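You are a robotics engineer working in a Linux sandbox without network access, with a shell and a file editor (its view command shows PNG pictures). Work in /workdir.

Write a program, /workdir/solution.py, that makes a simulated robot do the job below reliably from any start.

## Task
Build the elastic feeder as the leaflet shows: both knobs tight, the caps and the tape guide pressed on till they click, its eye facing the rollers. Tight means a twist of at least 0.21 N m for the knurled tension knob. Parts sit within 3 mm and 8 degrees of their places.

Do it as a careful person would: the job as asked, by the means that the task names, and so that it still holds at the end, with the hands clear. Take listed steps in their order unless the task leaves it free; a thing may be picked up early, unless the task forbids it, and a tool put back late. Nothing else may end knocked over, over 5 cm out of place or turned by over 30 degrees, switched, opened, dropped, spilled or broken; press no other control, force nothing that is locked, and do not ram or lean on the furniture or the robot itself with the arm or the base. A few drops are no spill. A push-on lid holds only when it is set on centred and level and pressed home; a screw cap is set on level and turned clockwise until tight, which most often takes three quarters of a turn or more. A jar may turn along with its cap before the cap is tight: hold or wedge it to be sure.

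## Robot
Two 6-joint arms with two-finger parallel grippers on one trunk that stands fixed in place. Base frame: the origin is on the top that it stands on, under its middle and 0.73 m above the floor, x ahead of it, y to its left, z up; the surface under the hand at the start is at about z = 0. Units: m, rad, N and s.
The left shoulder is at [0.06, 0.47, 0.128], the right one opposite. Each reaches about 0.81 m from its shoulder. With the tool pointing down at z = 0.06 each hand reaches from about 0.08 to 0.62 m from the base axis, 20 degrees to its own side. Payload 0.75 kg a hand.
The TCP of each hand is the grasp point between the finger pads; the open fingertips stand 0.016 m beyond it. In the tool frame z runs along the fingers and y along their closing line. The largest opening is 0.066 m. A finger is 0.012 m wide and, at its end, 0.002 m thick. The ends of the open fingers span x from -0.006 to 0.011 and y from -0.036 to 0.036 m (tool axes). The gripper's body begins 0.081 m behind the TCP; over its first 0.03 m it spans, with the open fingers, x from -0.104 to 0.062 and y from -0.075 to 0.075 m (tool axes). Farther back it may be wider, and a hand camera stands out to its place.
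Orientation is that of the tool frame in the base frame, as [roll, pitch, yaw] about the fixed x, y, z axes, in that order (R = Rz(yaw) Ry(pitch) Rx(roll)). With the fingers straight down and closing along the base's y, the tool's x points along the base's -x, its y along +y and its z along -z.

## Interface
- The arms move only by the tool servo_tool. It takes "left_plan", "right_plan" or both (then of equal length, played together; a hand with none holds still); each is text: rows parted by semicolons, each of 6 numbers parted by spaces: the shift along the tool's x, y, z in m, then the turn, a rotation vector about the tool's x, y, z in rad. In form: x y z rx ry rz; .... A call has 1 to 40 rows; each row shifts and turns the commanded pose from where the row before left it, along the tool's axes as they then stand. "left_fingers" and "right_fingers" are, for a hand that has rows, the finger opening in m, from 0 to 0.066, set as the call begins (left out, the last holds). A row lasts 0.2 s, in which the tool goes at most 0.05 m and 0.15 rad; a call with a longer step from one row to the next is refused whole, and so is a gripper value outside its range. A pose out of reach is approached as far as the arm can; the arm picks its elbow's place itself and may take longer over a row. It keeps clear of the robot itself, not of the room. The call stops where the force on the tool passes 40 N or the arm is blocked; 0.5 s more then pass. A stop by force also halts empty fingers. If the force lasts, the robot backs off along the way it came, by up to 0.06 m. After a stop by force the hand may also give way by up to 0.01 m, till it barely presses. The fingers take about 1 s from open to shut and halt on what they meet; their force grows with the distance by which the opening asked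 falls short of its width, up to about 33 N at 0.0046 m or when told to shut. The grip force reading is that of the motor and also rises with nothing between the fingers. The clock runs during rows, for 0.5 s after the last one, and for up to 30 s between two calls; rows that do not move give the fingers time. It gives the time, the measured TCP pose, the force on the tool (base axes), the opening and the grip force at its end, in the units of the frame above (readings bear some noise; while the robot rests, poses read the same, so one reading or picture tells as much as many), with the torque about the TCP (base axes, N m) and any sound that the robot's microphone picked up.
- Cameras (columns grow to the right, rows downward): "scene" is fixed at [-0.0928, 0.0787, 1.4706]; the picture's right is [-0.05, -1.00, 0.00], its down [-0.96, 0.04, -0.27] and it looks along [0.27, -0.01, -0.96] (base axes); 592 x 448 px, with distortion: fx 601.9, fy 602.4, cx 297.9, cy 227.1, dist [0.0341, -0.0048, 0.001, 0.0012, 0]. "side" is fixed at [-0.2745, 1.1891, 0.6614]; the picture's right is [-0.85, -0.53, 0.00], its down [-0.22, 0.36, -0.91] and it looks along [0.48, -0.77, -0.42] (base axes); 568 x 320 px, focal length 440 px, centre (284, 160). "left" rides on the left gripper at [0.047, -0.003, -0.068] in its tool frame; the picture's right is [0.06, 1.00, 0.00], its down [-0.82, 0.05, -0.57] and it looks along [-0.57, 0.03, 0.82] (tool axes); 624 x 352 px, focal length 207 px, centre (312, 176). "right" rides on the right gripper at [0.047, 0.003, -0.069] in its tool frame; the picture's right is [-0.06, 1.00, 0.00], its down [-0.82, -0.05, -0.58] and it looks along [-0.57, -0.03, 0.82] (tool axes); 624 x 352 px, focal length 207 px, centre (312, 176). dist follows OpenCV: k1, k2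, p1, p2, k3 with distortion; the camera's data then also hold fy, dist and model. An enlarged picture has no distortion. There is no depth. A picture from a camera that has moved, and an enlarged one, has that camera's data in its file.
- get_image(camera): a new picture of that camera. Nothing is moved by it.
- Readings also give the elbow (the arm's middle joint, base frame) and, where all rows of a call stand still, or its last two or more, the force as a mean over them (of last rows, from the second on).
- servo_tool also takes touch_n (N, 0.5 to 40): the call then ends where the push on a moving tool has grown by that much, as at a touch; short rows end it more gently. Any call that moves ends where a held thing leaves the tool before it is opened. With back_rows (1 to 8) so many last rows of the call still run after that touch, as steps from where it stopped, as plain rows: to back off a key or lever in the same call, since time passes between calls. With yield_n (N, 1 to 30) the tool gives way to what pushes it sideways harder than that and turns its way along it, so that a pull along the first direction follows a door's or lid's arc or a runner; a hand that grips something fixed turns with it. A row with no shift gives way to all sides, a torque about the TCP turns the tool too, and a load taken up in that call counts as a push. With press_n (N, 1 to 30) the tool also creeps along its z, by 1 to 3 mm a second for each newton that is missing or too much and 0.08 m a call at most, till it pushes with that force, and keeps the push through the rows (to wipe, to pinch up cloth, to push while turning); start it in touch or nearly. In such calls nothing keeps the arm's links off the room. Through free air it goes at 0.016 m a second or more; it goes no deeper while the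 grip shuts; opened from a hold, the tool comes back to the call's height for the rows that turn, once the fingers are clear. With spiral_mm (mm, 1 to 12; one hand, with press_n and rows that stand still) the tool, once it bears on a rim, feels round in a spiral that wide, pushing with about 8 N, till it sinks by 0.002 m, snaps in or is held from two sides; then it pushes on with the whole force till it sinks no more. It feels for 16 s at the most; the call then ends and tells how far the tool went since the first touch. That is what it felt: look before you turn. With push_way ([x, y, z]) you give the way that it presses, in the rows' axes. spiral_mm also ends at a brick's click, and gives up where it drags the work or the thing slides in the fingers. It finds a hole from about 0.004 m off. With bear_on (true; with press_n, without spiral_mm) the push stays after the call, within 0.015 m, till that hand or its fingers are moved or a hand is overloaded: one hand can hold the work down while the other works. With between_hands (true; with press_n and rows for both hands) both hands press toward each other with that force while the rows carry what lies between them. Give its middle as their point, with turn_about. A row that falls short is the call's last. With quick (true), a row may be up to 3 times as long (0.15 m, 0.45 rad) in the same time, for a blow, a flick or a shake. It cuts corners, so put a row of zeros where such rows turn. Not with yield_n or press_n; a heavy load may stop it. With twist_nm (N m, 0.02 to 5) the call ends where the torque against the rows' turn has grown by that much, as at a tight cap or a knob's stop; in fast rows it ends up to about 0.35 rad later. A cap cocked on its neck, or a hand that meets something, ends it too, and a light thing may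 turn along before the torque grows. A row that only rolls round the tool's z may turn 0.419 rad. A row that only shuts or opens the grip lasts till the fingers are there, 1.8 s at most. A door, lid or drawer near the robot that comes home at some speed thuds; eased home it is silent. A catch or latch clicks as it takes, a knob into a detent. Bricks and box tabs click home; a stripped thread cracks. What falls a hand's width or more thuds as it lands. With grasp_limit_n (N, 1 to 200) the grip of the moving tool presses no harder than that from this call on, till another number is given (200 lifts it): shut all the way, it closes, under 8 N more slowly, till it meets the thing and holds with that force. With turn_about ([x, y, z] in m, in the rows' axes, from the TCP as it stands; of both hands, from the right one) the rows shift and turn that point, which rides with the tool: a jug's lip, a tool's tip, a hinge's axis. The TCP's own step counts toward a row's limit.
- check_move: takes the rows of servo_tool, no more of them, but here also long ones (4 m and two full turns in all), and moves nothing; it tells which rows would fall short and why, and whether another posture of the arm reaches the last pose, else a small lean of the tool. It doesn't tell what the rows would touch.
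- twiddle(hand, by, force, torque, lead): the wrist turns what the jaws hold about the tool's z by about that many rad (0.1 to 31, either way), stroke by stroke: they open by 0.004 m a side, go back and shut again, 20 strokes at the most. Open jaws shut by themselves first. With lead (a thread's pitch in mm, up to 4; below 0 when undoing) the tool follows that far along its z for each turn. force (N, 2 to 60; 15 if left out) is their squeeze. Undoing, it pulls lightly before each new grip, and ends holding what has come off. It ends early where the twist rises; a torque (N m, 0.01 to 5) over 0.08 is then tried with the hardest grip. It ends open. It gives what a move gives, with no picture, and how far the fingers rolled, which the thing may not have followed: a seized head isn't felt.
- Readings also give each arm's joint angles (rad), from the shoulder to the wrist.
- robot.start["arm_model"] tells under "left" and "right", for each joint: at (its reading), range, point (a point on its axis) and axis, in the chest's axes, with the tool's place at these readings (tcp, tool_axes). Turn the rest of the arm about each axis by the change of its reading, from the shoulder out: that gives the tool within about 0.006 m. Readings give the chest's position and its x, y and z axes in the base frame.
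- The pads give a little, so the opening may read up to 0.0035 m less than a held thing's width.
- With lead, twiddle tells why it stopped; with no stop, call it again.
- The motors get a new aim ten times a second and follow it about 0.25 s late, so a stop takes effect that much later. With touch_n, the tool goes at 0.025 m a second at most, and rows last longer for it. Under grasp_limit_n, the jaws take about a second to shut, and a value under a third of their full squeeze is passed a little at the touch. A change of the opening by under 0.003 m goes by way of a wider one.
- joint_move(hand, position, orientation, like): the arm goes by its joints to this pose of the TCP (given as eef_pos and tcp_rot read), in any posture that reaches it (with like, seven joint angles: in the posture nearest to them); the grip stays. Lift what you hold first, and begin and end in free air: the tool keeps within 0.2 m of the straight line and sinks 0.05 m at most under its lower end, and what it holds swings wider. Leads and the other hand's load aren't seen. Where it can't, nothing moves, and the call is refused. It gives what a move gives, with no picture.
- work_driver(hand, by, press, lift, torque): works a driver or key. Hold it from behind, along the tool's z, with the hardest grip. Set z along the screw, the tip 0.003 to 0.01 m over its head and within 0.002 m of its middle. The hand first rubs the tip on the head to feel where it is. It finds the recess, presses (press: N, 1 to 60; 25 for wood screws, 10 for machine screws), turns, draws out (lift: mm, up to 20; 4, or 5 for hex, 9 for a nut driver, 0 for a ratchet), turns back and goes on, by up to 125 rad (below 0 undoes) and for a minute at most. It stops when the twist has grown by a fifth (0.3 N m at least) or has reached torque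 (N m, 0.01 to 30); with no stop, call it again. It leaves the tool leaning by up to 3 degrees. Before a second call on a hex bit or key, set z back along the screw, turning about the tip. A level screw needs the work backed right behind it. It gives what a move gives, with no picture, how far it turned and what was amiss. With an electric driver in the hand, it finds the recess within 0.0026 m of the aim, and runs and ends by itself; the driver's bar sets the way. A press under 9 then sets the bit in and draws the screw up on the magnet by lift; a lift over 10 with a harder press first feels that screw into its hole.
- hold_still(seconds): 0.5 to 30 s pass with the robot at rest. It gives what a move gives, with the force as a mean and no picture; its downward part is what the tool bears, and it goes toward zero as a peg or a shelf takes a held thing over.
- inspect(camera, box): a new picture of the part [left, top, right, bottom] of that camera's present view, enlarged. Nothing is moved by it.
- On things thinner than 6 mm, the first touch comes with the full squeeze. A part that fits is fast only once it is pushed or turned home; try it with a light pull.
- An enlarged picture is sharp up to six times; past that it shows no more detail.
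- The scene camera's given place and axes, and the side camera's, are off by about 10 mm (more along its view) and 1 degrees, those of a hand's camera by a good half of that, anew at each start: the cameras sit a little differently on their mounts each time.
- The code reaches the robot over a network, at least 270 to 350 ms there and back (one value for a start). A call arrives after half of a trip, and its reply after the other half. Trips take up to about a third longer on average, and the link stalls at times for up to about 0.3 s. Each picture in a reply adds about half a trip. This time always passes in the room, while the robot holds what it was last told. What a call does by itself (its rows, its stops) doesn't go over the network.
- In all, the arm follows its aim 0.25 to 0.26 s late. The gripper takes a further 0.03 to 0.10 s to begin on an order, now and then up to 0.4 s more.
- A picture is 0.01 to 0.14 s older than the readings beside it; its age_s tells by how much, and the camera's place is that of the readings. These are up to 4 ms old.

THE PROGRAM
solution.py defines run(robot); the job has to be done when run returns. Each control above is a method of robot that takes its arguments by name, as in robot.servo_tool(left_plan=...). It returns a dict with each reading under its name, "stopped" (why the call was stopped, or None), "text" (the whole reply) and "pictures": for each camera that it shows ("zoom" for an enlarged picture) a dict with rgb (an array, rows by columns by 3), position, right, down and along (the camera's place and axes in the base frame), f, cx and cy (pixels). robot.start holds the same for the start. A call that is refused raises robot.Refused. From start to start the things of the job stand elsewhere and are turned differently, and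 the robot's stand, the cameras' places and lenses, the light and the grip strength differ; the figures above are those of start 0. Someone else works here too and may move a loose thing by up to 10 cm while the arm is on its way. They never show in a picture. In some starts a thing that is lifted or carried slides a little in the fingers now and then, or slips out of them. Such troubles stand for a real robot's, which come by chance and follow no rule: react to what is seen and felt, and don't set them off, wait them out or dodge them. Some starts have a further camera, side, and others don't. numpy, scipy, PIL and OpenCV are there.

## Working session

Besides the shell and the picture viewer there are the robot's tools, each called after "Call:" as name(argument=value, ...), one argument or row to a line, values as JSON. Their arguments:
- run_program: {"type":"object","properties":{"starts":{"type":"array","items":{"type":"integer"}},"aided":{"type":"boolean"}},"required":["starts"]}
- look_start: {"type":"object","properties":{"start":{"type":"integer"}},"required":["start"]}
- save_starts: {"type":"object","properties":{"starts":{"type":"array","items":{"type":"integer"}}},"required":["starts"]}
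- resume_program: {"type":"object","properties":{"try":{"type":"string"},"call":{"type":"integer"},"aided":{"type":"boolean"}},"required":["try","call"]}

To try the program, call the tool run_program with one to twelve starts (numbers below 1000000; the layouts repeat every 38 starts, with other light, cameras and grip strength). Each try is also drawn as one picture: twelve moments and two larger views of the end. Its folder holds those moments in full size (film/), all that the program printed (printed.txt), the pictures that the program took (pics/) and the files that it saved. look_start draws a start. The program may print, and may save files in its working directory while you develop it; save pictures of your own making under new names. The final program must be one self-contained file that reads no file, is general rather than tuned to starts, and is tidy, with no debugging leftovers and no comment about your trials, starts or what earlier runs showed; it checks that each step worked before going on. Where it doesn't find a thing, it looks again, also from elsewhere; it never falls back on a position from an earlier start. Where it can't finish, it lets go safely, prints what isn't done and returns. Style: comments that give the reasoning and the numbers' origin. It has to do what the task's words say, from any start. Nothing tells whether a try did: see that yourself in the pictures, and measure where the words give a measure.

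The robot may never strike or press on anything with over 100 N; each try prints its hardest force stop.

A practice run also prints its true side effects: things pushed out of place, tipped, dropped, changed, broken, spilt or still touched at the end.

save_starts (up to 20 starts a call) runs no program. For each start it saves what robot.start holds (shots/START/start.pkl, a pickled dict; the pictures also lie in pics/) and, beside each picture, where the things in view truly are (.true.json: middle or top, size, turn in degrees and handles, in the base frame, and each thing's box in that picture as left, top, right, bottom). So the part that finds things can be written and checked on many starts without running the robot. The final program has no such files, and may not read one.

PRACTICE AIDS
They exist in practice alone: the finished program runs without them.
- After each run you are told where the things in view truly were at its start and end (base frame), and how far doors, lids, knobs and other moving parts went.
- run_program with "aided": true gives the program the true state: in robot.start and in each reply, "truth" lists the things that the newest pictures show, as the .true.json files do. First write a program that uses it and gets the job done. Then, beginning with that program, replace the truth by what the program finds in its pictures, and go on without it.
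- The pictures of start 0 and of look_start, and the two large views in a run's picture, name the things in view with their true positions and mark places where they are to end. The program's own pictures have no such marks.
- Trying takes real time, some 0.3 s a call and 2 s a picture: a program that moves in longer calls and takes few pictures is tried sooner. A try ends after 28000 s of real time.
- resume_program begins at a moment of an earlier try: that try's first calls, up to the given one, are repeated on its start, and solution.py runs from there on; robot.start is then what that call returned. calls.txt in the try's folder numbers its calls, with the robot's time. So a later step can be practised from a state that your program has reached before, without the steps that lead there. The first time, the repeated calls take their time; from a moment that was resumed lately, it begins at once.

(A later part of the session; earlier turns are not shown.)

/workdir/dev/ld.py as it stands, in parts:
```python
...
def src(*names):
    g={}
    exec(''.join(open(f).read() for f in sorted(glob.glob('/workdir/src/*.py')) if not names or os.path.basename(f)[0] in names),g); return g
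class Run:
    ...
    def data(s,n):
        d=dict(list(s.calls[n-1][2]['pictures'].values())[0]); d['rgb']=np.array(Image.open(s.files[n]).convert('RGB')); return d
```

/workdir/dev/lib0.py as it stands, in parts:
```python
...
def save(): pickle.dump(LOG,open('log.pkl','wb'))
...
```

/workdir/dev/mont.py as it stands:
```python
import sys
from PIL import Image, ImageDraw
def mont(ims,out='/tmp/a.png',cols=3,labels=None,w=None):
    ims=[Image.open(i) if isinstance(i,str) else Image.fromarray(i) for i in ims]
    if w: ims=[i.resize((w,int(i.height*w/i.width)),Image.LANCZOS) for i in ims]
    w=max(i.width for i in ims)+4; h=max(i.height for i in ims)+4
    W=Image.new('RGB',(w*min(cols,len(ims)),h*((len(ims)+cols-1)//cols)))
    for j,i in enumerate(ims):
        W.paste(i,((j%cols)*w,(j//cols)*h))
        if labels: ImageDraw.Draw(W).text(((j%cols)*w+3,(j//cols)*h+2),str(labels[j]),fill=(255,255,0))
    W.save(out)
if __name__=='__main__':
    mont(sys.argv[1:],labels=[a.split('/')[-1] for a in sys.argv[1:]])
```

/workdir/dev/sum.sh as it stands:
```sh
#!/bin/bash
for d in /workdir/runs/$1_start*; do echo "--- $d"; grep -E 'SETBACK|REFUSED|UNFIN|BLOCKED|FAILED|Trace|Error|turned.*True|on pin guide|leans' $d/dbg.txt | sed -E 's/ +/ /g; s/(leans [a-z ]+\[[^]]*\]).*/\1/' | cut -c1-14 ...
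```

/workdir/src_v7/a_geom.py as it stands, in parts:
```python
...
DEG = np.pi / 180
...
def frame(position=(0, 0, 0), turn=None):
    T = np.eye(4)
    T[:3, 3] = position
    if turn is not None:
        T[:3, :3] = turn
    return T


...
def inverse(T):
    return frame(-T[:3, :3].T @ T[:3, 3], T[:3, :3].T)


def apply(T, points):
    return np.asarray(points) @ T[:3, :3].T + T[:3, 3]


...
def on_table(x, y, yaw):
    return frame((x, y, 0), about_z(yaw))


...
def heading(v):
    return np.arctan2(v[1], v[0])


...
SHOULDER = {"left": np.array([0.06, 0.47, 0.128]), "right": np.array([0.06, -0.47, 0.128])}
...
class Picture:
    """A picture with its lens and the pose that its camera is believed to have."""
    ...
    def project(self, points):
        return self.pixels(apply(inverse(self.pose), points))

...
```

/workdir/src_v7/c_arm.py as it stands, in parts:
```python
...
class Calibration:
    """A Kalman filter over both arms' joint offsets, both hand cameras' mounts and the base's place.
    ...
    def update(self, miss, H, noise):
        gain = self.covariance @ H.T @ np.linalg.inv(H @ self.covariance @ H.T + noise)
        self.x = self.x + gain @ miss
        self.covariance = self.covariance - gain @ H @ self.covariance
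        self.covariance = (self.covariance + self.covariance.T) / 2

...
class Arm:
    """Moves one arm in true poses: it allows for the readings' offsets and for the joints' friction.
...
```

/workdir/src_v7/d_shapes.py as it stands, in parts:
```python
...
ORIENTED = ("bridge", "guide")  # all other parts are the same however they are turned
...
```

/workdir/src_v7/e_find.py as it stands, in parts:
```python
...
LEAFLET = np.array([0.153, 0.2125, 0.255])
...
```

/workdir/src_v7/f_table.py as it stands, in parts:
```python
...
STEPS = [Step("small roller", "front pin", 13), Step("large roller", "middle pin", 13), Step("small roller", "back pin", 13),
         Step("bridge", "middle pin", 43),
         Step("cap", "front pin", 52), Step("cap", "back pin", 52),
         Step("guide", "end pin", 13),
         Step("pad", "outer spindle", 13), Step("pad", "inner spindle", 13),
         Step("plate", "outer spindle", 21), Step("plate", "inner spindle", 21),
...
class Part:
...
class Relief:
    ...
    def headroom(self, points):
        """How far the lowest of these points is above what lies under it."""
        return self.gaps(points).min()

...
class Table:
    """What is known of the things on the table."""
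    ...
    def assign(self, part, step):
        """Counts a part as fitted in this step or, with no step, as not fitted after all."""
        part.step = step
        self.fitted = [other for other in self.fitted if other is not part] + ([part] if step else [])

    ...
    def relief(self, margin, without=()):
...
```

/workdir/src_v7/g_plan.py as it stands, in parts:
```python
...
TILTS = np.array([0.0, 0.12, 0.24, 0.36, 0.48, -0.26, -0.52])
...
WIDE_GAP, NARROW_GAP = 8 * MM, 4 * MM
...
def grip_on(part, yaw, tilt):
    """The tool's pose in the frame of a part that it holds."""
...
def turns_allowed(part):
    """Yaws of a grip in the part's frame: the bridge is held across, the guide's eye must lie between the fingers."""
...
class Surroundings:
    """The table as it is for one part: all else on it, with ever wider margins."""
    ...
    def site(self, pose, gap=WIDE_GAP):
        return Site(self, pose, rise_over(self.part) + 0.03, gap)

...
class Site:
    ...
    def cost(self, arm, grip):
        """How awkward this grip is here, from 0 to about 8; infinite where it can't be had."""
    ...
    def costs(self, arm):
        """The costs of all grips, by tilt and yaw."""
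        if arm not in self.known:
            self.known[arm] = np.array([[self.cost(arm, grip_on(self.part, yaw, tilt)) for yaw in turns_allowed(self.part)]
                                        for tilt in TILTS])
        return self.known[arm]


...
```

Call:
run_program(
  starts=[20,21,22,23,24,25,26,27],
)

```text
start 20: the program ran to its end; ended at 1661 s after 917 calls; force stops 0; side effects: none; picture: runs/028_start20/film.png
truly, at the start (base frame, m): feeder base middle [0.183, 0.039, 0.052], turned -79.0 degrees; brake pad middle [0.117, 0.233, 0.004], turned -16.0 degrees; spool plate middle [0.223, 0.44, 0.005], turned -149.0 degrees; black elastic spool middle [0.427, 0.337, 0.026], turned -41.0 degrees; spool collar middle [0.363, 0.157, 0.006], turned 116.0 degrees; brake pad middle [0.515, 0.298, 0.004], turned 118.0 degrees; spool plate middle [0.385, 0.473, 0.005], turned 141.0 degrees; white elastic spool middle [0.327, 0.229, 0.026], turned 10.0 degrees; spool collar middle [0.057, 0.273, 0.006], turned 155.0 degrees; small roller middle [0.347, -0.147, 0.015], turned 86.0 degrees; large roller middle [0.401, -0.137, 0.015], turned -7.0 degrees; small roller middle [0.503, -0.332, 0.015], turned -126.0 degrees; roller bridge middle [0.279, -0.259, 0.005], turned -146.0 degrees; knurled tension knob middle [0.405, -0.196, 0.008], turned 81.0 degrees; knurled tension knob middle [0.251, -0.383, 0.008], turned -124.0 degrees; pin cap middle [0.429, -0.338, 0.009], turned -1.0 degrees
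truly, at the end (base frame, m): feeder base middle [0.183, 0.039, 0.052], turned -79.0 degrees; brake pad middle [0.177, 0.137, 0.017], turned -5.0 degrees; spool plate middle [0.192, 0.058, 0.025], turned 142.0 degrees; black elastic spool middle [0.177, 0.137, 0.056], turned -100.0 degrees; spool collar middle [0.177, 0.137, 0.088], turned 86.0 degrees; spool plate middle [0.177, 0.137, 0.025], turned 63.0 degrees; white elastic spool middle [0.192, 0.059, 0.056], turned -20.0 degrees; spool collar middle [0.192, 0.058, 0.088], turned 175.0 degrees; small roller middle [0.154, -0.031, 0.028], turned 127.0 degrees; large roller middle [0.195, -0.024, 0.028], turned 5.0 degrees; small roller middle [0.237, -0.016, 0.028], turned -105.0 degrees; roller bridge middle [0.195, -0.024, 0.048], turned 101.0 degrees; knurled tension knob middle [0.177, 0.137, 0.101], turned 50.0 degrees; knurled tension knob middle [0.192, 0.059, 0.101], turned -94.0 degrees; pin cap middle [0.237, -0.016, 0.061], turned 49.0 degrees; pin cap middle [0.154, -0.032, 0.061], turned 176.0 degrees
The feeder is built.

start 21: the program ran to its end; ended at 1849 s after 1068 calls; force stops 0; side effects: none; picture: runs/028_start21/film.png
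truly, at the start (base frame, m): feeder base middle [0.155, -0.029, 0.052], turned 92.0 degrees; brake pad middle [0.393, -0.051, 0.004], turned -4.0 degrees; spool plate middle [0.442, 0.363, 0.005], turned -8.0 degrees; black elastic spool middle [0.085, 0.276, 0.026], turned -146.0 degrees; spool collar middle [0.349, 0.176, 0.006], turned 134.0 degrees; brake pad middle [0.417, 0.216, 0.004], turned -149.0 degrees; spool plate middle [0.301, 0.256, 0.005], turned 33.0 degrees; white elastic spool middle [0.301, 0.102, 0.026], turned -107.0 degrees; spool collar middle [0.268, -0.04, 0.006], turned 84.0 degrees; small roller middle [0.131, -0.226, 0.015], turned 137.0 degrees; large roller middle [0.496, -0.374, 0.015], turned 53.0 degrees; small roller middle [0.324, -0.002, 0.015], turned -140.0 degrees; roller bridge middle [0.359, -0.533, 0.005], turned -90.0 degrees; knurled tension knob middle [0.411, -0.125, 0.008], turned -67.0 degrees; knurled tension knob middle [0.419, -0.383, 0.008], turned 36.0 degrees; pin cap middle [0.294, -0.385, 0.009], turned -7.0 degrees
truly, at the end (base frame, m): feeder base middle [0.155, -0.029, 0.052], turned 92.0 degrees; brake pad middle [0.145, -0.127, 0.017], turned 29.0 degrees; spool plate middle [0.144, -0.048, 0.025], turned -47.0 degrees; black elastic spool middle [0.146, -0.128, 0.056], turned 74.0 degrees; spool collar middle [0.143, -0.047, 0.088], turned 117.0 degrees; brake pad middle [0.144, -0.047, 0.017], turned -162.0 degrees; spool plate middle [0.145, -0.127, 0.025], turned 138.0 degrees; white elastic spool middle [0.143, -0.047, 0.056], turned -104.0 degrees; spool collar middle [0.145, -0.127, 0.088], turned 95.0 degrees; small roller middle [0.11, 0.034, 0.028], turned 0.0 degrees; large roller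 middle [0.153, 0.035, 0.028], turned 165.0 degrees; small roller middle [0.195, 0.036, 0.028], turned -166.0 degrees; roller bridge middle [0.152, 0.035, 0.048], turned -88.0 degrees; knurled tension knob middle [0.146, -0.127, 0.101], turned -69.0 degrees; knurled tension knob middle [0.143, -0.047, 0.101], turned 23.0 degrees; pin cap middle [0.111, 0.034, 0.061], turned 56.0 degrees
The feeder is built.

start 22: the program ran to its end; ended at 433 s after 237 calls; force stops 0; side effects: none; picture: runs/028_start22/film.png
truly, at the start (base frame, m): feeder base middle [0.275, -0.01, 0.052], turned -90.0 degrees; brake pad middle [0.157, -0.011, 0.004], turned -153.0 degrees; spool plate middle [0.094, 0.068, 0.005], turned -155.0 degrees; black elastic spool middle [0.187, 0.363, 0.026], turned 129.0 degrees; spool collar middle [0.298, 0.444, 0.006], turned 137.0 degrees; brake pad middle [0.387, -0.093, 0.004], turned 113.0 degrees; spool plate middle [0.254, 0.257, 0.005], turned -22.0 degrees; white elastic spool middle [0.488, 0.328, 0.026], turned -130.0 degrees; spool collar middle [0.444, 0.254, 0.006], turned -100.0 degrees; small roller middle [0.392, -0.411, 0.015], turned -180.0 degrees; large roller middle [0.425, -0.29, 0.015], turned -118.0 degrees; small roller middle [0.381, -0.041, 0.015], turned 102.0 degrees; roller bridge middle [0.523, -0.256, 0.005], turned -119.0 degrees; knurled tension knob middle [0.314, -0.256, 0.008], turned -143.0 degrees; knurled tension knob middle [0.277, -0.375, 0.008], turned 75.0 degrees; pin cap middle [0.278, -0.201, 0.009], turned 5.0 degrees
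truly, at the end (base frame, m): feeder base middle [0.275, -0.01, 0.052], turned -90.0 degrees; brake pad middle [0.157, -0.011, 0.004], turned -153.0 degrees; spool plate middle [0.094, 0.068, 0.005], turned -155.0 degrees; black elastic spool middle [0.187, 0.363, 0.026], turned 129.0 degrees; spool collar middle [0.298, 0.444, 0.006], turned 137.0 degrees; brake pad middle [0.387, -0.093, 0.004], turned 113.0 degrees; spool plate middle [0.254, 0.257, 0.005], turned -22.0 degrees; white elastic spool middle [0.488, 0.328, 0.026], turned -130.0 degrees; spool collar middle [0.444, 0.254, 0.006], turned -100.0 degrees; small roller middle [0.316, -0.074, 0.028], turned -146.0 degrees; large roller middle [0.275, -0.074, 0.028], turned -107.0 degrees; small roller middle [0.233, -0.073, 0.028], turned 103.0 degrees; roller bridge middle [0.523, -0.256, 0.005], turned -119.0 degrees; knurled tension knob middle [0.314, -0.256, 0.008], turned -143.0 degrees; knurled tension knob middle [0.277, -0.375, 0.008], turned 75.0 degrees; pin cap middle [0.278, -0.201, 0.009], turned 5.0 degrees
Stopped because no hand can take the bridge. Not done: the bridge on the middle pin.

start 23: the program ran to its end; ended at 1529 s after 828 calls; force stops 1, the hardest at 44 N; side effects: none; picture: runs/028_start23/film.png
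truly, at the start (base frame, m): feeder base middle [0.246, -0.054, 0.052], turned 153.0 degrees; brake pad middle [0.227, 0.213, 0.004], turned -65.0 degrees; spool plate middle [0.382, 0.32, 0.005], turned -67.0 degrees; black elastic spool middle [0.615, 0.291, 0.026], turned 88.0 degrees; spool collar middle [0.453, 0.019, 0.006], turned 91.0 degrees; brake pad middle [0.299, 0.134, 0.004], turned 116.0 degrees; spool plate middle [0.164, 0.122, 0.005], turned 113.0 degrees; white elastic spool middle [0.231, 0.318, 0.026], turned 6.0 degrees; spool collar middle [0.472, 0.349, 0.006], turned 71.0 degrees; small roller middle [0.383, 0.114, 0.015], turned -127.0 degrees; large roller middle [0.214, -0.452, 0.015], turned -50.0 degrees; small roller middle [0.339, -0.344, 0.015], turned -88.0 degrees; roller bridge middle [0.578, -0.401, 0.005], turned -153.0 degrees; knurled tension knob middle [0.316, -0.295, 0.008], turned -82.0 degrees; knurled tension knob middle [0.47, -0.364, 0.008], turned 163.0 degrees; pin cap middle [0.316, -0.23, 0.009], turned -47.0 degrees
truly, at the end (base frame, m): feeder base middle [0.246, -0.055, 0.052], turned 152.0 degrees; brake pad middle [0.256, -0.074, 0.017], turned -52.0 degrees; spool plate middle [0.257, -0.074, 0.025], turned -105.0 degrees; black elastic spool middle [0.327, -0.111, 0.056], turned 50.0 degrees; spool collar middle [0.327, -0.111, 0.088], turned 94.0 degrees; brake pad middle [0.327, -0.111, 0.017], turned 119.0 degrees; spool plate middle [0.327, -0.111, 0.025], turned 84.0 degrees; white elastic spool middle [0.256, -0.074, 0.056], turned 48.0 degrees; spool collar middle [0.256, -0.074, 0.088], turned 23.0 degrees; small roller middle [0.209, 0.013, 0.028], turned -145.0 degrees; large roller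 middle [0.19, -0.025, 0.028], turned 23.0 degrees; small roller middle [0.169, -0.062, 0.028], turned -36.0 degrees; roller bridge middle [0.189, -0.025, 0.048], turned -28.0 degrees; knurled tension knob middle [0.256, -0.074, 0.101], turned -84.0 degrees; knurled tension knob middle [0.327, -0.111, 0.101], turned 178.0 degrees; pin cap middle [0.209, 0.012, 0.061], turned -15.0 degrees
The feeder is built.

start 24: the program ran to its end; ended at 1685 s after 908 calls; force stops 0; side effects: none; picture: runs/028_start24/film.png
truly, at the start (base frame, m): feeder base middle [0.233, 0.068, 0.052], turned -145.0 degrees; brake pad middle [0.62, 0.429, 0.004], turned -99.0 degrees; spool plate middle [0.442, 0.2, 0.005], turned 52.0 degrees; black elastic spool middle [0.431, 0.357, 0.026], turned -130.0 degrees; spool collar middle [0.537, 0.472, 0.006], turned 1.0 degrees; brake pad middle [0.464, 0.279, 0.004], turned 155.0 degrees; spool plate middle [0.33, 0.259, 0.005], turned 130.0 degrees; white elastic spool middle [0.358, 0.475, 0.026], turned 29.0 degrees; spool collar middle [0.425, 0.043, 0.006], turned 10.0 degrees; small roller middle [0.231, -0.168, 0.015], turned 34.0 degrees; large roller middle [0.443, -0.009, 0.015], turned -10.0 degrees; small roller middle [0.347, -0.288, 0.015], turned -117.0 degrees; roller bridge middle [0.416, -0.129, 0.005], turned -94.0 degrees; knurled tension knob middle [0.148, -0.222, 0.008], turned -137.0 degrees; knurled tension knob middle [0.582, -0.286, 0.008], turned 152.0 degrees; pin cap middle [0.174, -0.107, 0.009], turned 154.0 degrees
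truly, at the end (base frame, m): feeder base middle [0.234, 0.068, 0.052], turned -146.0 degrees; brake pad middle [0.322, 0.113, 0.017], turned -177.0 degrees; spool plate middle [0.322, 0.113, 0.025], turned 38.0 degrees; black elastic spool middle [0.321, 0.114, 0.056], turned -166.0 degrees; spool collar middle [0.321, 0.114, 0.088], turned -46.0 degrees; spool plate middle [0.255, 0.069, 0.025], turned 104.0 degrees; white elastic spool middle [0.256, 0.068, 0.056], turned -77.0 degrees; spool collar middle [0.255, 0.068, 0.088], turned 3.0 degrees; small roller middle [0.204, -0.003, 0.028], turned 68.0 degrees; large roller middle [0.181, 0.032, 0.028], turned 24.0 degrees; small roller middle [0.157, 0.067, 0.028], turned -72.0 degrees; roller bridge middle [0.181, 0.033, 0.048], turned 35.0 degrees; knurled tension knob middle [0.255, 0.068, 0.101], turned -167.0 degrees; knurled tension knob middle [0.321, 0.114, 0.101], turned -174.0 degrees; pin cap middle [0.157, 0.066, 0.061], turned 158.0 degrees; pin cap middle [0.205, -0.003, 0.061], turned 6.0 degrees
The feeder is built.

start 25: the program ran to its end; ended at 1568 s after 849 calls; force stops 0; side effects: none; picture: runs/028_start25/film.png
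truly, at the start (base frame, m): feeder base middle [0.325, -0.11, 0.052], turned -90.0 degrees; brake pad middle [0.561, 0.188, 0.004], turned -116.0 degrees; spool plate middle [0.559, 0.306, 0.005], turned -23.0 degrees; black elastic spool middle [0.228, 0.394, 0.026], turned 112.0 degrees; spool collar middle [0.481, 0.25, 0.006], turned -119.0 degrees; brake pad middle [0.43, 0.006, 0.004], turned 28.0 degrees; spool plate middle [0.422, 0.099, 0.005], turned -111.0 degrees; white elastic spool middle [0.21, 0.199, 0.026], turned -79.0 degrees; spool collar middle [0.294, 0.082, 0.006], turned -135.0 degrees; small roller middle [0.44, -0.049, 0.015], turned -171.0 degrees; large roller middle [0.467, -0.127, 0.015], turned -161.0 degrees; small roller middle [0.346, -0.334, 0.015], turned 176.0 degrees; roller bridge middle [0.182, -0.269, 0.005], turned 101.0 degrees; knurled tension knob middle [0.631, -0.398, 0.008], turned -159.0 degrees; knurled tension knob middle [0.509, -0.453, 0.008], turned -104.0 degrees; pin cap middle [0.42, -0.115, 0.009], turned -103.0 degrees
truly, at the end (base frame, m): feeder base middle [0.325, -0.11, 0.052], turned -90.0 degrees; brake pad middle [0.338, -0.092, 0.017], turned -105.0 degrees; spool plate middle [0.338, -0.092, 0.025], turned -53.0 degrees; black elastic spool middle [0.337, -0.012, 0.056], turned -78.0 degrees; spool collar middle [0.337, -0.092, 0.088], turned -138.0 degrees; brake pad middle [0.337, -0.012, 0.017], turned -6.0 degrees; spool plate middle [0.338, -0.012, 0.025], turned -133.0 degrees; white elastic spool middle [0.337, -0.092, 0.056], turned -118.0 degrees; spool collar middle [0.337, -0.012, 0.088], turned -138.0 degrees; small roller middle [0.367, -0.173, 0.028], turned 178.0 degrees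; large roller middle [0.325, -0.174, 0.028], turned 87.0 degrees; small roller middle [0.283, -0.173, 0.028], turned -153.0 degrees; roller bridge middle [0.325, -0.173, 0.048], turned 90.0 degrees; knurled tension knob middle [0.337, -0.092, 0.101], turned -44.0 degrees; knurled tension knob middle [0.337, -0.012, 0.101], turned -70.0 degrees; pin cap middle [0.283, -0.174, 0.061], turned -64.0 degrees
The feeder is built.

start 26: the program ran to its end; ended at 1776 s after 1022 calls; force stops 0; side effects: none; picture: runs/028_start26/film.png
truly, at the start (base frame, m): feeder base middle [0.325, -0.01, 0.052], turned -90.0 degrees; brake pad middle [0.177, -0.007, 0.004], turned -50.0 degrees; spool plate middle [0.353, 0.279, 0.005], turned 87.0 degrees; black elastic spool middle [0.395, 0.382, 0.026], turned 166.0 degrees; spool collar middle [0.468, 0.092, 0.006], turned -86.0 degrees; brake pad middle [0.297, 0.214, 0.004], turned -168.0 degrees; spool plate middle [0.441, -0.035, 0.005], turned -97.0 degrees; white elastic spool middle [0.401, 0.19, 0.026], turned 105.0 degrees; spool collar middle [0.577, 0.305, 0.006], turned 18.0 degrees; small roller middle [0.399, -0.323, 0.015], turned -117.0 degrees; large roller middle [0.166, -0.336, 0.015], turned -82.0 degrees; small roller middle [0.285, -0.32, 0.015], turned 92.0 degrees; roller bridge middle [0.103, -0.068, 0.005], turned 102.0 degrees; knurled tension knob middle [0.482, -0.481, 0.008], turned -104.0 degrees; knurled tension knob middle [0.332, -0.213, 0.008], turned -64.0 degrees; pin cap middle [0.17, -0.132, 0.009], turned 9.0 degrees
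truly, at the end (base frame, m): feeder base middle [0.325, -0.01, 0.052], turned -90.0 degrees; spool plate middle [0.337, 0.087, 0.025], turned 66.0 degrees; black elastic spool middle [0.338, 0.088, 0.056], turned 125.0 degrees; spool collar middle [0.337, 0.087, 0.088], turned -90.0 degrees; brake pad middle [0.338, 0.088, 0.017], turned -168.0 degrees; spool plate middle [0.336, 0.008, 0.025], turned -87.0 degrees; white elastic spool middle [0.338, 0.008, 0.056], turned -166.0 degrees; spool collar middle [0.337, 0.008, 0.088], turned -44.0 degrees; small roller middle [0.283, -0.073, 0.028], turned -87.0 degrees; large roller middle [0.325, -0.074, 0.028], turned -113.0 degrees; small roller middle [0.367, -0.073, 0.028], turned 91.0 degrees; roller bridge middle [0.325, -0.074, 0.048], turned 90.0 degrees; knurled tension knob middle [0.337, 0.008, 0.101], turned -67.0 degrees; knurled tension knob middle [0.337, 0.088, 0.101], turned -28.0 degrees; pin cap middle [0.283, -0.074, 0.061], turned -3.0 degrees; pin cap middle [0.367, -0.074, 0.061], turned -136.0 degrees
The feeder is built.

start 27: the program ran to its end; ended at 1566 s after 820 calls; force stops 0; side effects: none; picture: runs/028_start27/film.png
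truly, at the start (base frame, m): feeder base middle [0.255, 0.031, 0.052], turned 166.0 degrees; brake pad middle [0.317, 0.197, 0.004], turned 135.0 degrees; spool plate middle [0.603, 0.518, 0.005], turned -108.0 degrees; black elastic spool middle [0.388, 0.478, 0.026], turned -23.0 degrees; spool collar middle [0.418, 0.318, 0.006], turned 1.0 degrees; brake pad middle [0.197, 0.168, 0.004], turned 93.0 degrees; spool plate middle [0.33, 0.316, 0.005], turned 52.0 degrees; white elastic spool middle [0.173, 0.38, 0.026], turned 77.0 degrees; spool collar middle [0.313, 0.437, 0.006], turned 31.0 degrees; small roller middle [0.293, -0.095, 0.015], turned 177.0 degrees; large roller middle [0.48, -0.193, 0.015], turned -152.0 degrees; small roller middle [0.298, -0.144, 0.015], turned 43.0 degrees; roller bridge middle [0.257, -0.313, 0.005], turned -109.0 degrees; knurled tension knob middle [0.249, -0.244, 0.008], turned -6.0 degrees; knurled tension knob middle [0.357, -0.321, 0.008], turned -48.0 degrees; pin cap middle [0.418, -0.098, 0.009], turned -76.0 degrees
truly, at the end (base frame, m): feeder base middle [0.255, 0.031, 0.052], turned 166.0 degrees; brake pad middle [0.269, 0.015, 0.017], turned 125.0 degrees; spool plate middle [0.347, -0.005, 0.025], turned -177.0 degrees; black elastic spool middle [0.347, -0.005, 0.056], turned -83.0 degrees; brake pad middle [0.348, -0.005, 0.017], turned 111.0 degrees; spool plate middle [0.27, 0.015, 0.025], turned 17.0 degrees; white elastic spool middle [0.27, 0.015, 0.056], turned -28.0 degrees; spool collar middle [0.27, 0.014, 0.088], turned -22.0 degrees; small roller middle [0.183, 0.006, 0.028], turned -180.0 degrees; large roller middle [0.193, 0.046, 0.028], turned -76.0 degrees; small roller middle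 [0.203, 0.087, 0.028], turned 68.0 degrees; roller bridge middle [0.193, 0.047, 0.048], turned -14.0 degrees; knurled tension knob middle [0.347, -0.005, 0.101], turned -23.0 degrees; knurled tension knob middle [0.27, 0.015, 0.101], turned -39.0 degrees; pin cap middle [0.203, 0.087, 0.061], turned -50.0 degrees; pin cap middle [0.183, 0.005, 0.061], turned 136.0 degrees
The feeder is built.
```

```bash
cd /workdir; dev/sum.sh 028 | awk '{c[$0]++; print}' | grep -v "leans" | uniq -c -f1 | cut -c5-150
```

```text
  1 --- /workdir/runs/028_start20
  1 [319] on pin guide [ 0.1 -0.2 0.4] yaw -1.5 0.6
  1 [747] turned 38.39 True [0.27 0.31 0.38 0.38]
  1 [906] turned 38.32 True [0.33 0.34 0.41]
  1 snaps: 3
  1 --- /workdir/runs/028_start21
  1 [325] on pin guide [0.2 0.2 0.3] yaw 1.5 0.57
  1 [625] SETBACK the collar on the inner spindle isn't down
  1 [770] turned 38.40 True [0.15 0.14 0.16 0.2 0.19 0.25 0.3 0.35 0.41]
  1 [1058] turned 38.32 True [0.22 0.25 0.31 0.38 0.43]
  1 snaps: 3
  1 --- /workdir/runs/028_start22
  1 [136] measure small roller FAILED 0.25
  1 [136] SETBACK the small roller isn't where it was seen
 20 [177] SETBACK no hand can take the bridge
  1 [234] UNFINISHED no hand can take the bridge
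  1 snaps: 0
  1 --- /workdir/runs/028_start23
  1 [258] SETBACK things lie otherwise than planned
  1 [287] on pin guide [ 0. -0. 0.3] yaw 0.0 0.59
  1 [692] turned 38.30 True [0.25 0.28 0.28 0.41 0.51]
  1 [816] turned 38.49 True [0.25 0.34 0.38 0.43]
  1 snaps: 3
  1 --- /workdir/runs/028_start24
  1 [275] on pin guide [ 0.1 -0.1 0. ] yaw 1.5 0.58
  1 [304] SETBACK the fingers don't get down round the pad
  1 [350] SETBACK the pad on the outer spindle isn't down
  1 [756] turned 38.61 True [0.15 0.25 0.32 0.35 0.41]
  1 [897] turned 38.84 True [0.18 0.28 0.25 0.31 0.39 0.41]
  1 snaps: 3
  1 --- /workdir/runs/028_start25
  1 [278] on pin guide [-0. -0.1 -0.2] yaw -0.0 0.58
  1 [423] measure spool FAILED 0.16
  1 [423] SETBACK the spool isn't where it was seen
  1 [541] SETBACK the collar on the outer spindle isn't down
  1 [712] turned 38.58 True [0.27 0.31 0.32 0.38 0.43]
  1 [837] turned 38.44 True [0.22 0.27 0.34 0.38 0.47]
  1 snaps: 3
  1 --- /workdir/runs/028_start26
  1 [305] on pin guide [0.1 0. 0.7] yaw 1.5 0.63
  1 [317] measure pad FAILED 0.4
  1 [317] SETBACK the pad isn't where it was seen
  1 [875] turned 38.97 True [0.26 0.29 0.36 0.39 0.27 0.29 0.21 0.2 0.31]
  1 [1010] turned 38.57 True [0.16 0.25 0.25 0.36 0.33 0.4 ]
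  1 snaps: 3
  1 --- /workdir/runs/028_start27
  1 [270] on pin guide [0.1 0.1 0.2] yaw -1.5 0.61
  1 [687] turned 38.37 True [0.25 0.33 0.34 0.4 ]
  1 [809] turned 38.42 True [0.24 0.26 0.29 0.37 0.46]
  1 snaps: 3
```

View /workdir/runs/028_start22/pics/000_scene.png

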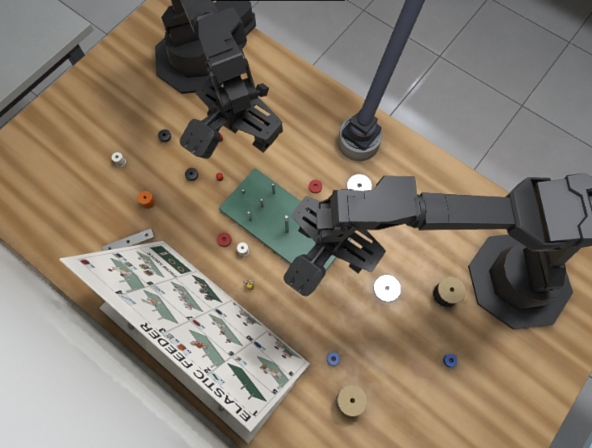

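```bash
cd /workdir/dev && grep -E "leaflet|bridge|missing" ../runs/028_start22/dbg.txt | head -8 | cut -c1-150; cat rec.py | head -70; python - <<'E'
from ld import *
r=Run('028_start22'); print(r.keep.keys()); print(list(r.files.items())[-5:])
print({k:np.round(v['position'],2) for k,v in r.start['pictures'].items()})
E
```

```text
[50] leaflet [0.48 0.02]
[59] new bridge [ 0.534 -0.251] 0.84 []
[59] missing []
[177] SETBACK no hand can take the bridge
[180] SETBACK no hand can take the bridge
[183] SETBACK no hand can take the bridge
[186] SETBACK no hand can take the bridge
[189] SETBACK no hand can take the bridge


# ---- DEV recorder
import pickle, sys, time, traceback, ctypes
cv2.setNumThreads(1)
try: _l=ctypes.CDLL("libc.so.6"); _l.mallopt(-3,1<<25); _l.mallopt(-1,1<<28)
except Exception: pass
np.set_printoptions(precision=4,suppress=True,linewidth=200,legacy='1.25')
CALLS=[]; OUT=open('dbg.txt','w'); KEEP={'pics':{},'fits':[],'steps':[],'moves':[]}
def dbg(*a): print('[%d]'%len(CALLS),*a,file=OUT,flush=True)
def note_picture(p,arm):
    p.n=len(CALLS); KEEP['pics'][p.n]=(p.pose,arm and arm.side,arm and arm.q,arm and arm.pose,np.median(arm.woods,0) if arm and arm.woods else None)
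def note_fit(tag,part,p,pose,score,share,ref=None): KEEP['fits'].append((tag,part.kind,p.n,pose,score,share,ref))
def note_move(arm,r,rows,o):
    s=arm.side; KEEP['moves'].append((len(CALLS),s,arm.aim.copy(),arm.q.copy(),arm.trim.copy(),arm.direction.copy()))
    dbg('  .',s[0],len(rows),(arm.pose[:3,3]*1e3).round(),'err',((arm.pose-arm.aimed_pose)[:3,3]*1e3).round(1),'F',np.round(r.get(s+'_mean force',r[s+'_force'])),'w %.1f'%(arm.width*1e3),'t',(arm.trim*1e3).round(),arm.hitch or '',r.get('heard') or '')
def note_step(job,step):
    c=job.calibration; KEEP['steps'].append((len(CALLS),str(step),c.x.copy(),c.covariance.copy(),dict(c.given_mount),[(p.kind,p.pose,p.score,list(p.shades)) for p in job.table.loose],job.table.leaflet,job.overview.correction,[(a.command,a.aim,a.direction,a.trim,np.median(a.woods,0)) for a in job.arms]))
    dbg('DONE',step)
def strip(r): return {a:(b if a!='pictures' else {c:{x:y for x,y in p.items() if x!='rgb'} for c,p in b.items()}) for a,b in r.items()}
class Rec:
    def __init__(s,robot): 
        s._r=robot; s.start=robot.start; s.Refused=robot.Refused
        if 'arm_model' not in s.start or s.start.get('time',1)>0:
            s.start=dict(robot.hold_still(seconds=0.5)); s.start['arm_model']={k:{'at':s.start[k+'_joint angles']} for k in ('left','right')}
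    def __getattr__(s,n):
        f=getattr(s._r,n)
        def g(**k):
            try: r=f(**k)
            except s._r.Refused as e:
                CALLS.append((n,k,str(e))); dbg('REFUSED',n,e); raise
            CALLS.append((n,k,strip(r))); return r
        return g
_run=run
def run(robot):
    t0=time.time()
    try: _run(Rec(robot))
    except Exception: dbg(traceback.format_exc()); print(traceback.format_exc()[-400:])
    finally:
        job=KEEP.pop('job',None)
        if job: c=job.calibration; KEEP['cal']=(c.x,c.covariance,c.given_mount)
        pickle.dump(dict(start=strip(robot.start),calls=CALLS,keep=KEEP),open('log.pkl','wb')); dbg('real',round(time.time()-t0),'cpu',round(time.process_time()))
dict_keys(['pics', 'fits', 'steps', 'moves', 'exam', 'cal'])
[(225, '/workdir/runs/028_start22/pics/260_right.png'), (228, '/workdir/runs/028_start22/pics/263_right.png'), (231, '/workdir/runs/028_start22/pics/266_right.png'), (234, '/workdir/runs/028_start22/pics/269_right.png'), (237, '/workdir/runs/028_start22/pics/273_scene.png')]
{'scene': array([0.57, 0.25, 1.07]), 'right': array([ 0.23, -0.1 ,  0.35]), 'left': array([0.28, 0.14, 0.32]), 'side': array([ 0.05, -0.87,  0.34])}
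```

```bash
cd /workdir/dev && cat > g1.py <<'E'
from ld import *
g=src(); globals().update(g)
r=Run('028_start22')
n,name,x,cov,gm,loose,leaf,corr,arms=r.keep['steps'][-1]
print(name,leaf[:2,3],heading(leaf[:,0])/DEG,[(k,p[:2,3].round(3),round(heading(p[:,0])/DEG)) for k,p,_,_ in loose if k=='bridge'])
ims=[]
for n in (234,237):
    P=Picture(r.data(n)); P.pose=r.keep['pics'][n][0]
    im=cv2.resize(P.rgb.astype(np.uint8),None,fx=2,fy=2,interpolation=cv2.INTER_CUBIC)
    b,h,z=LEAFLET
    c=apply(leaf,[[0,-h,0],[0,h,0],[b,h,z],[b,-h,z]])
    pts=np.vstack([c[i]+(c[(i+1)%4]-c[i])*np.linspace(0,1,60)[:,None] for i in range(4)])
    for u,v in (P.project(pts)+.5)*2-.5: cv2.circle(im,(int(np.clip(u,-9,9999)),int(np.clip(v,-9,9999))),1,(255,0,0),-1)
    ims.append(im[:,:1184])
Image.fromarray(np.vstack([ims[0],ims[1][300:]])).save('/tmp/a.png')
E
python g1.py
```

```text
the small roller on the back pin [0.48 0.02] 0.0 [('bridge', array([ 0.532, -0.249]), 63)]
```

View /tmp/a.png

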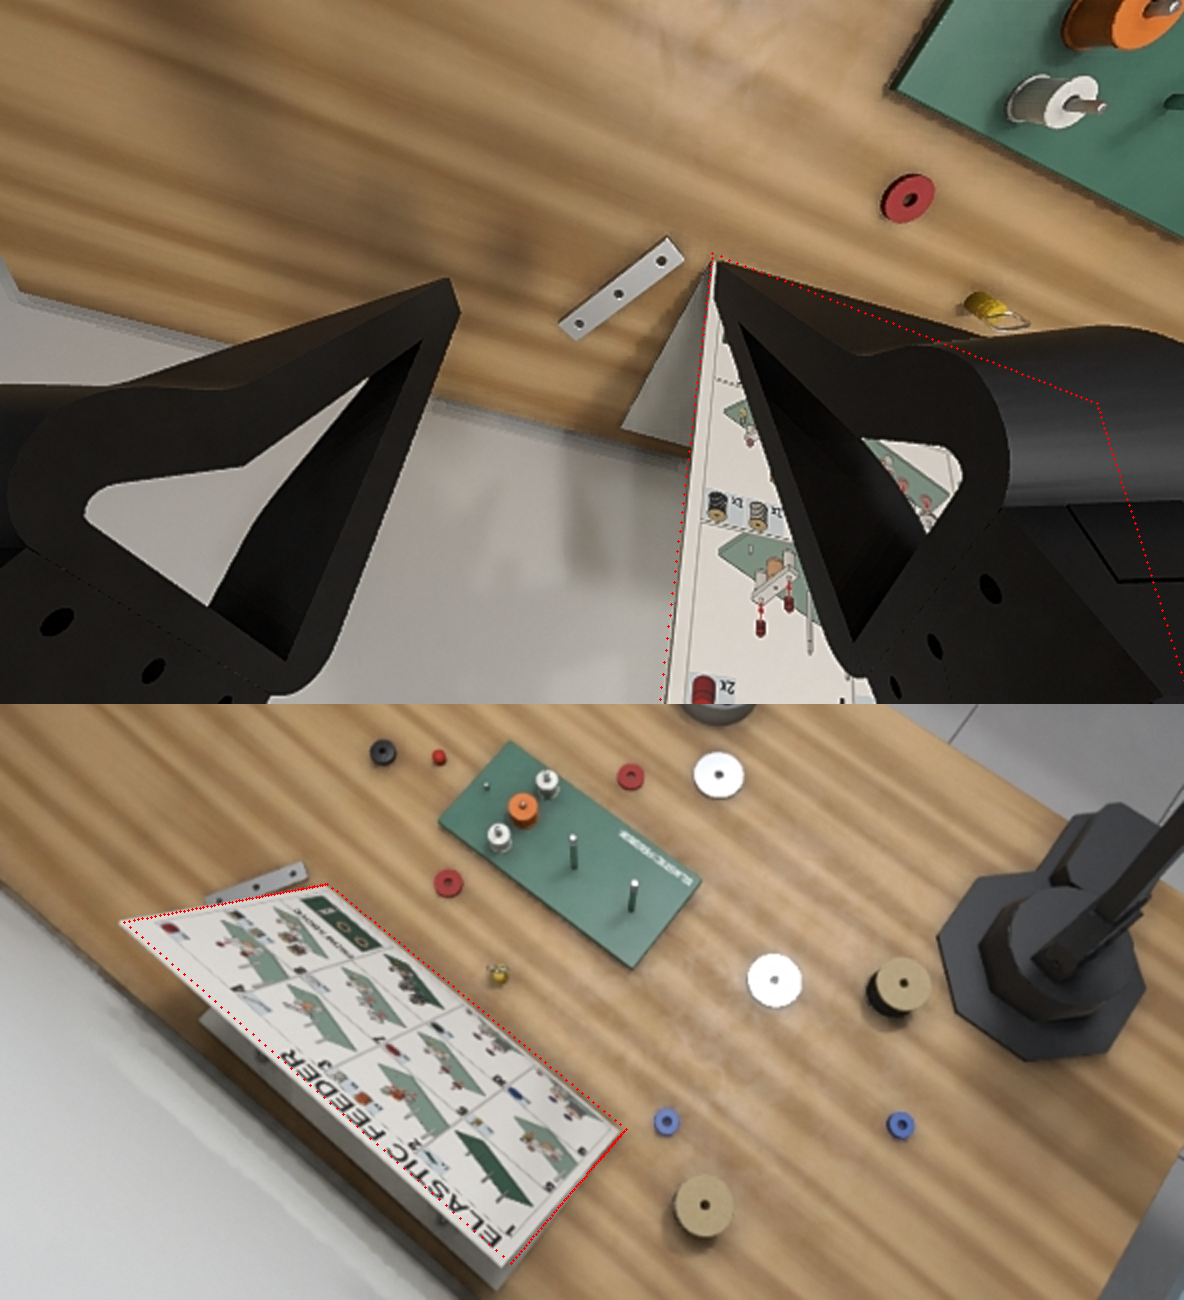

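```bash
cd /workdir/dev && cat > g2.py <<'E'
from ld import *
import sys,time
g=src(); globals().update(g)
def load(d,k=0):
    r=Run(d); n,name,x,cov,gm,loose,leaf,corr,arms=r.keep['steps'][k]
    cal=Calibration(); cal.x=x.copy(); cal.given_mount=gm
    t=Table(cal); t.leaflet=leaf
    for kind,pose,score,shades in loose:
        p=Part(kind,pose.copy(),score); p.shades=list(shades); t.loose.append(p)
    for s in STEPS[:k%len(r.keep['steps'])+1]: t.assign(Part(s.kind,np.eye(4),1),s)
    A=[]
    for side in SHOULDER:
        a=Arm.__new__(Arm); a.side=side; a.calibration=cal; A.append(a)
    return t,A
RUNS=sorted(d for p in('024','027','028','029','030') for d in glob.glob('/workdir/runs/%s_start*'%p))
if __name__=='__main__':
    for d in RUNS:
        t,A=load(d); L=t.leaflet
        def ld(p):
            pts=apply(p.pose,p.shape.foot); q=apply(inverse(L),pts)
            return np.hypot(np.maximum(-q[:,0],0),np.maximum(abs(q[:,1])-LEAFLET[1],0)).min()
        near=sorted((ld(p),p.kind) for p in t.loose)[:2]
        gaps=sorted((np.linalg.norm(apply(a.pose,a.shape.foot)[:,None,:2]-apply(b.pose,b.shape.foot)[None,:,:2],axis=-1).min(),a.kind,b.kind) for i,a in enumerate(t.loose) for b in t.loose[:i])[:1]
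        print(os.path.basename(d),L[:2,3].round(2),round(heading(L[:,0])/DEG),[(k,round(v*1e3)) for v,k in near],[(round(v*1e3),a,b) for v,a,b in gaps], 'reach %.2f'%max(min(np.linalg.norm((p.position-s)[:2]) for s in SHOULDER.values()) for p in t.loose))
    t,A=load('028_start22',-1); p=[p for p in t.loose if p.kind=='bridge'][0]; p.pose=on_table(.523,-.256,61*DEG)
    S=Surroundings(t,p); site=S.site(p.pose,NARROW_GAP)
    for along in (-.03,-.02,-.01,0,.01,.02,.03):
        print(along,np.array([[site.cost(A[1],frame((0,along,0))@grip_on(p,y,tl)) for tl in TILTS] for y in turns_allowed(p)]).round(1).tolist())
E
python g2.py
```

```text
024_start11 [ 0.47 -0.06] 0 [('bridge', 35), ('knob', 53)] [(25, 'knob', 'bridge')] reach 0.56
024_start15 [0.52 0.09] 0 [('plate', 50), ('guide', 77)] [(33, 'collar', 'spool')] reach 0.59
024_start18 [0.53 0.  ] 0 [('spool', 26), ('small roller', 58)] [(31, 'cap', 'bridge')] reach 0.58
024_start6 [0.53 0.03] 0 [('small roller', 28), ('spool', 56)] [(22, 'plate', 'plate')] reach 0.58
024_start9 [0.52 0.09] 0 [('small roller', 55), ('pad', 83)] [(28, 'guide', 'bridge')] reach 0.56
027_start10 [0.47 0.09] 0 [('plate', 37), ('plate', 49)] [(40, 'pad', 'plate')] reach 0.55
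027_start12 [0.52 0.04] 0 [('plate', 41), ('spool', 48)] [(58, 'knob', 'knob')] reach 0.60
027_start13 [0.52 0.02] 0 [('pad', 46), ('cap', 59)] [(28, 'knob', 'cap')] reach 0.58
027_start14 [0.46 0.04] 0 [('collar', 36), ('large roller', 49)] [(33, 'pad', 'small roller')] reach 0.52
027_start16 [0.51 0.06] -3 [('pad', 47), ('bridge', 81)] [(28, 'small roller', 'knob')] reach 0.53
027_start19 [ 0.53 -0.01] 0 [('spool', 48), ('guide', 51)] [(2, 'guide', 'guide')] reach 0.61
028_start20 [0.47 0.04] 0 [('pad', 32), ('large roller', 54)] [(30, 'knob', 'large roller')] reach 0.50
028_start21 [ 0.45 -0.07] 0 [('knob', 34), ('pad', 52)] [(39, 'cap', 'knob')] reach 0.53
028_start22 [0.48 0.02] 0 [('bridge', 21), ('collar', 30)] [(43, 'cap', 'knob')] reach 0.58
028_start23 [ 0.52 -0.02] 0 [('collar', 51), ('guide', 53)] [(27, 'small roller', 'knob')] reach 0.60
028_start24 [0.51 0.08] 0 [('cap', 29), ('pad', 37)] [(26, 'collar', 'large roller')] reach 0.60
028_start25 [ 0.51 -0.1 ] 0 [('large roller', 24), ('cap', 48)] [(25, 'large roller', 'cap')] reach 0.59
028_start26 [ 0.53 -0.02] 3 [('collar', 39), ('cap', 45)] [(27, 'pad', 'bridge')] reach 0.57
028_start27 [0.5  0.07] 3 [('large roller', 46), ('collar', 62)] [(29, 'knob', 'bridge')] reach 0.55
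-0.03 [[inf, inf, inf, inf, inf, 6.1, inf], [inf, inf, inf, 2.8, inf, inf, inf]]
-0.02 [[inf, inf, inf, inf, inf, inf, 2.4], [inf, inf, inf, inf, 3.4, inf, inf]]
-0.01 [[inf, inf, inf, inf, inf, inf, 3.3], [inf, inf, inf, inf, 7.0, inf, inf]]
0 [[inf, inf, inf, inf, inf, inf, inf], [inf, inf, inf, inf, inf, inf, inf]]
0.01 [[inf, inf, inf, inf, inf, inf, inf], [inf, inf, inf, inf, inf, inf, inf]]
0.02 [[inf, inf, inf, inf, inf, inf, inf], [inf, inf, inf, inf, inf, inf, 6.2]]
0.03 [[inf, inf, inf, inf, 6.2, inf, inf], [inf, inf, inf, inf, inf, inf, 6.2]]
```

```bash
cd /workdir/dev && cat > g3.py <<'E'
from g2 import *
import g2, collections
part_i=int(sys.argv[1]); N=int(sys.argv[2]); kinds=sys.argv[3].split(',') if len(sys.argv)>3 else None
rng=np.random.default_rng(part_i); stats=collections.defaultdict(lambda:[0,0,0]); bad=[]
t0=time.time()
for d in RUNS[part_i::2]:
    r=Run(d)
    for k in range(len(r.keep['steps'])-1):
        step=STEPS[k+1]
        if kinds and step.kind not in kinds: continue
        t,A=load(d,k); cands=[p for p in t.loose if p.kind==step.kind]
        if not cands: continue
        p=cands[0]; home=p.pose.copy(); p.lean=0
        rel=t.relief(0.02,[p]); S=Surroundings(t,p); done=0
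        for _ in range(200):
            a,rr=rng.uniform(0,2*np.pi),rng.uniform(.03,.1)
            pose=on_table(home[0,3]+rr*np.cos(a),home[1,3]+rr*np.sin(a),rng.uniform(0,np.pi))
            if rel.headroom(apply(pose,p.shape.foot))<0 or pose[0,3]>.64 or pose[0,3]<.05 or not .19<min(np.linalg.norm((pose[:3,3]-s)[:2]) for s in SHOULDER.values())<.62: continue
            p.pose=pose; site=S.site(pose,NARROW_GAP)
            c=min(site.costs(a).min() for a in A if np.linalg.norm((pose[:3,3]-SHOULDER[a.side])[:2])<.75)
            s=stats[step.kind]; s[0]+=1; s[1]+=not np.isfinite(c); s[2]+=6<=c<np.inf
            if not np.isfinite(c): bad.append((d,k,pose))
            done+=1
            if done>=N*(4 if p.kind in ORIENTED else 1): break
print(dict(stats),round(time.time()-t0)); pickle.dump(bad,open('/tmp/bad%d.pkl'%part_i,'wb'))
E
(python g3.py 0 6 & python g3.py 1 6; wait)
```

```text
{'large roller': [54, 0, np.int64(0)], 'small roller': [54, 0, np.int64(0)], 'bridge': [192, 0, np.int64(1)], 'cap': [96, 0, np.int64(0)], 'guide': [192, 0, np.int64(0)], 'pad': [96, 0, np.int64(0)], 'plate': [96, 0, np.int64(0)], 'spool': [96, 0, np.int64(0)], 'collar': [96, 0, np.int64(0)], 'knob': [96, 0, np.int64(0)]} 99
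{'large roller': [59, 0, np.int64(0)], 'small roller': [60, 0, np.int64(0)], 'bridge': [240, 2, np.int64(0)], 'cap': [120, 0, np.int64(0)], 'guide': [240, 0, np.int64(0)], 'pad': [120, 0, np.int64(0)], 'plate': [120, 0, np.int64(0)], 'spool': [120, 0, np.int64(0)], 'collar': [120, 0, np.int64(0)], 'knob': [120, 0, np.int64(0)]} 113
```

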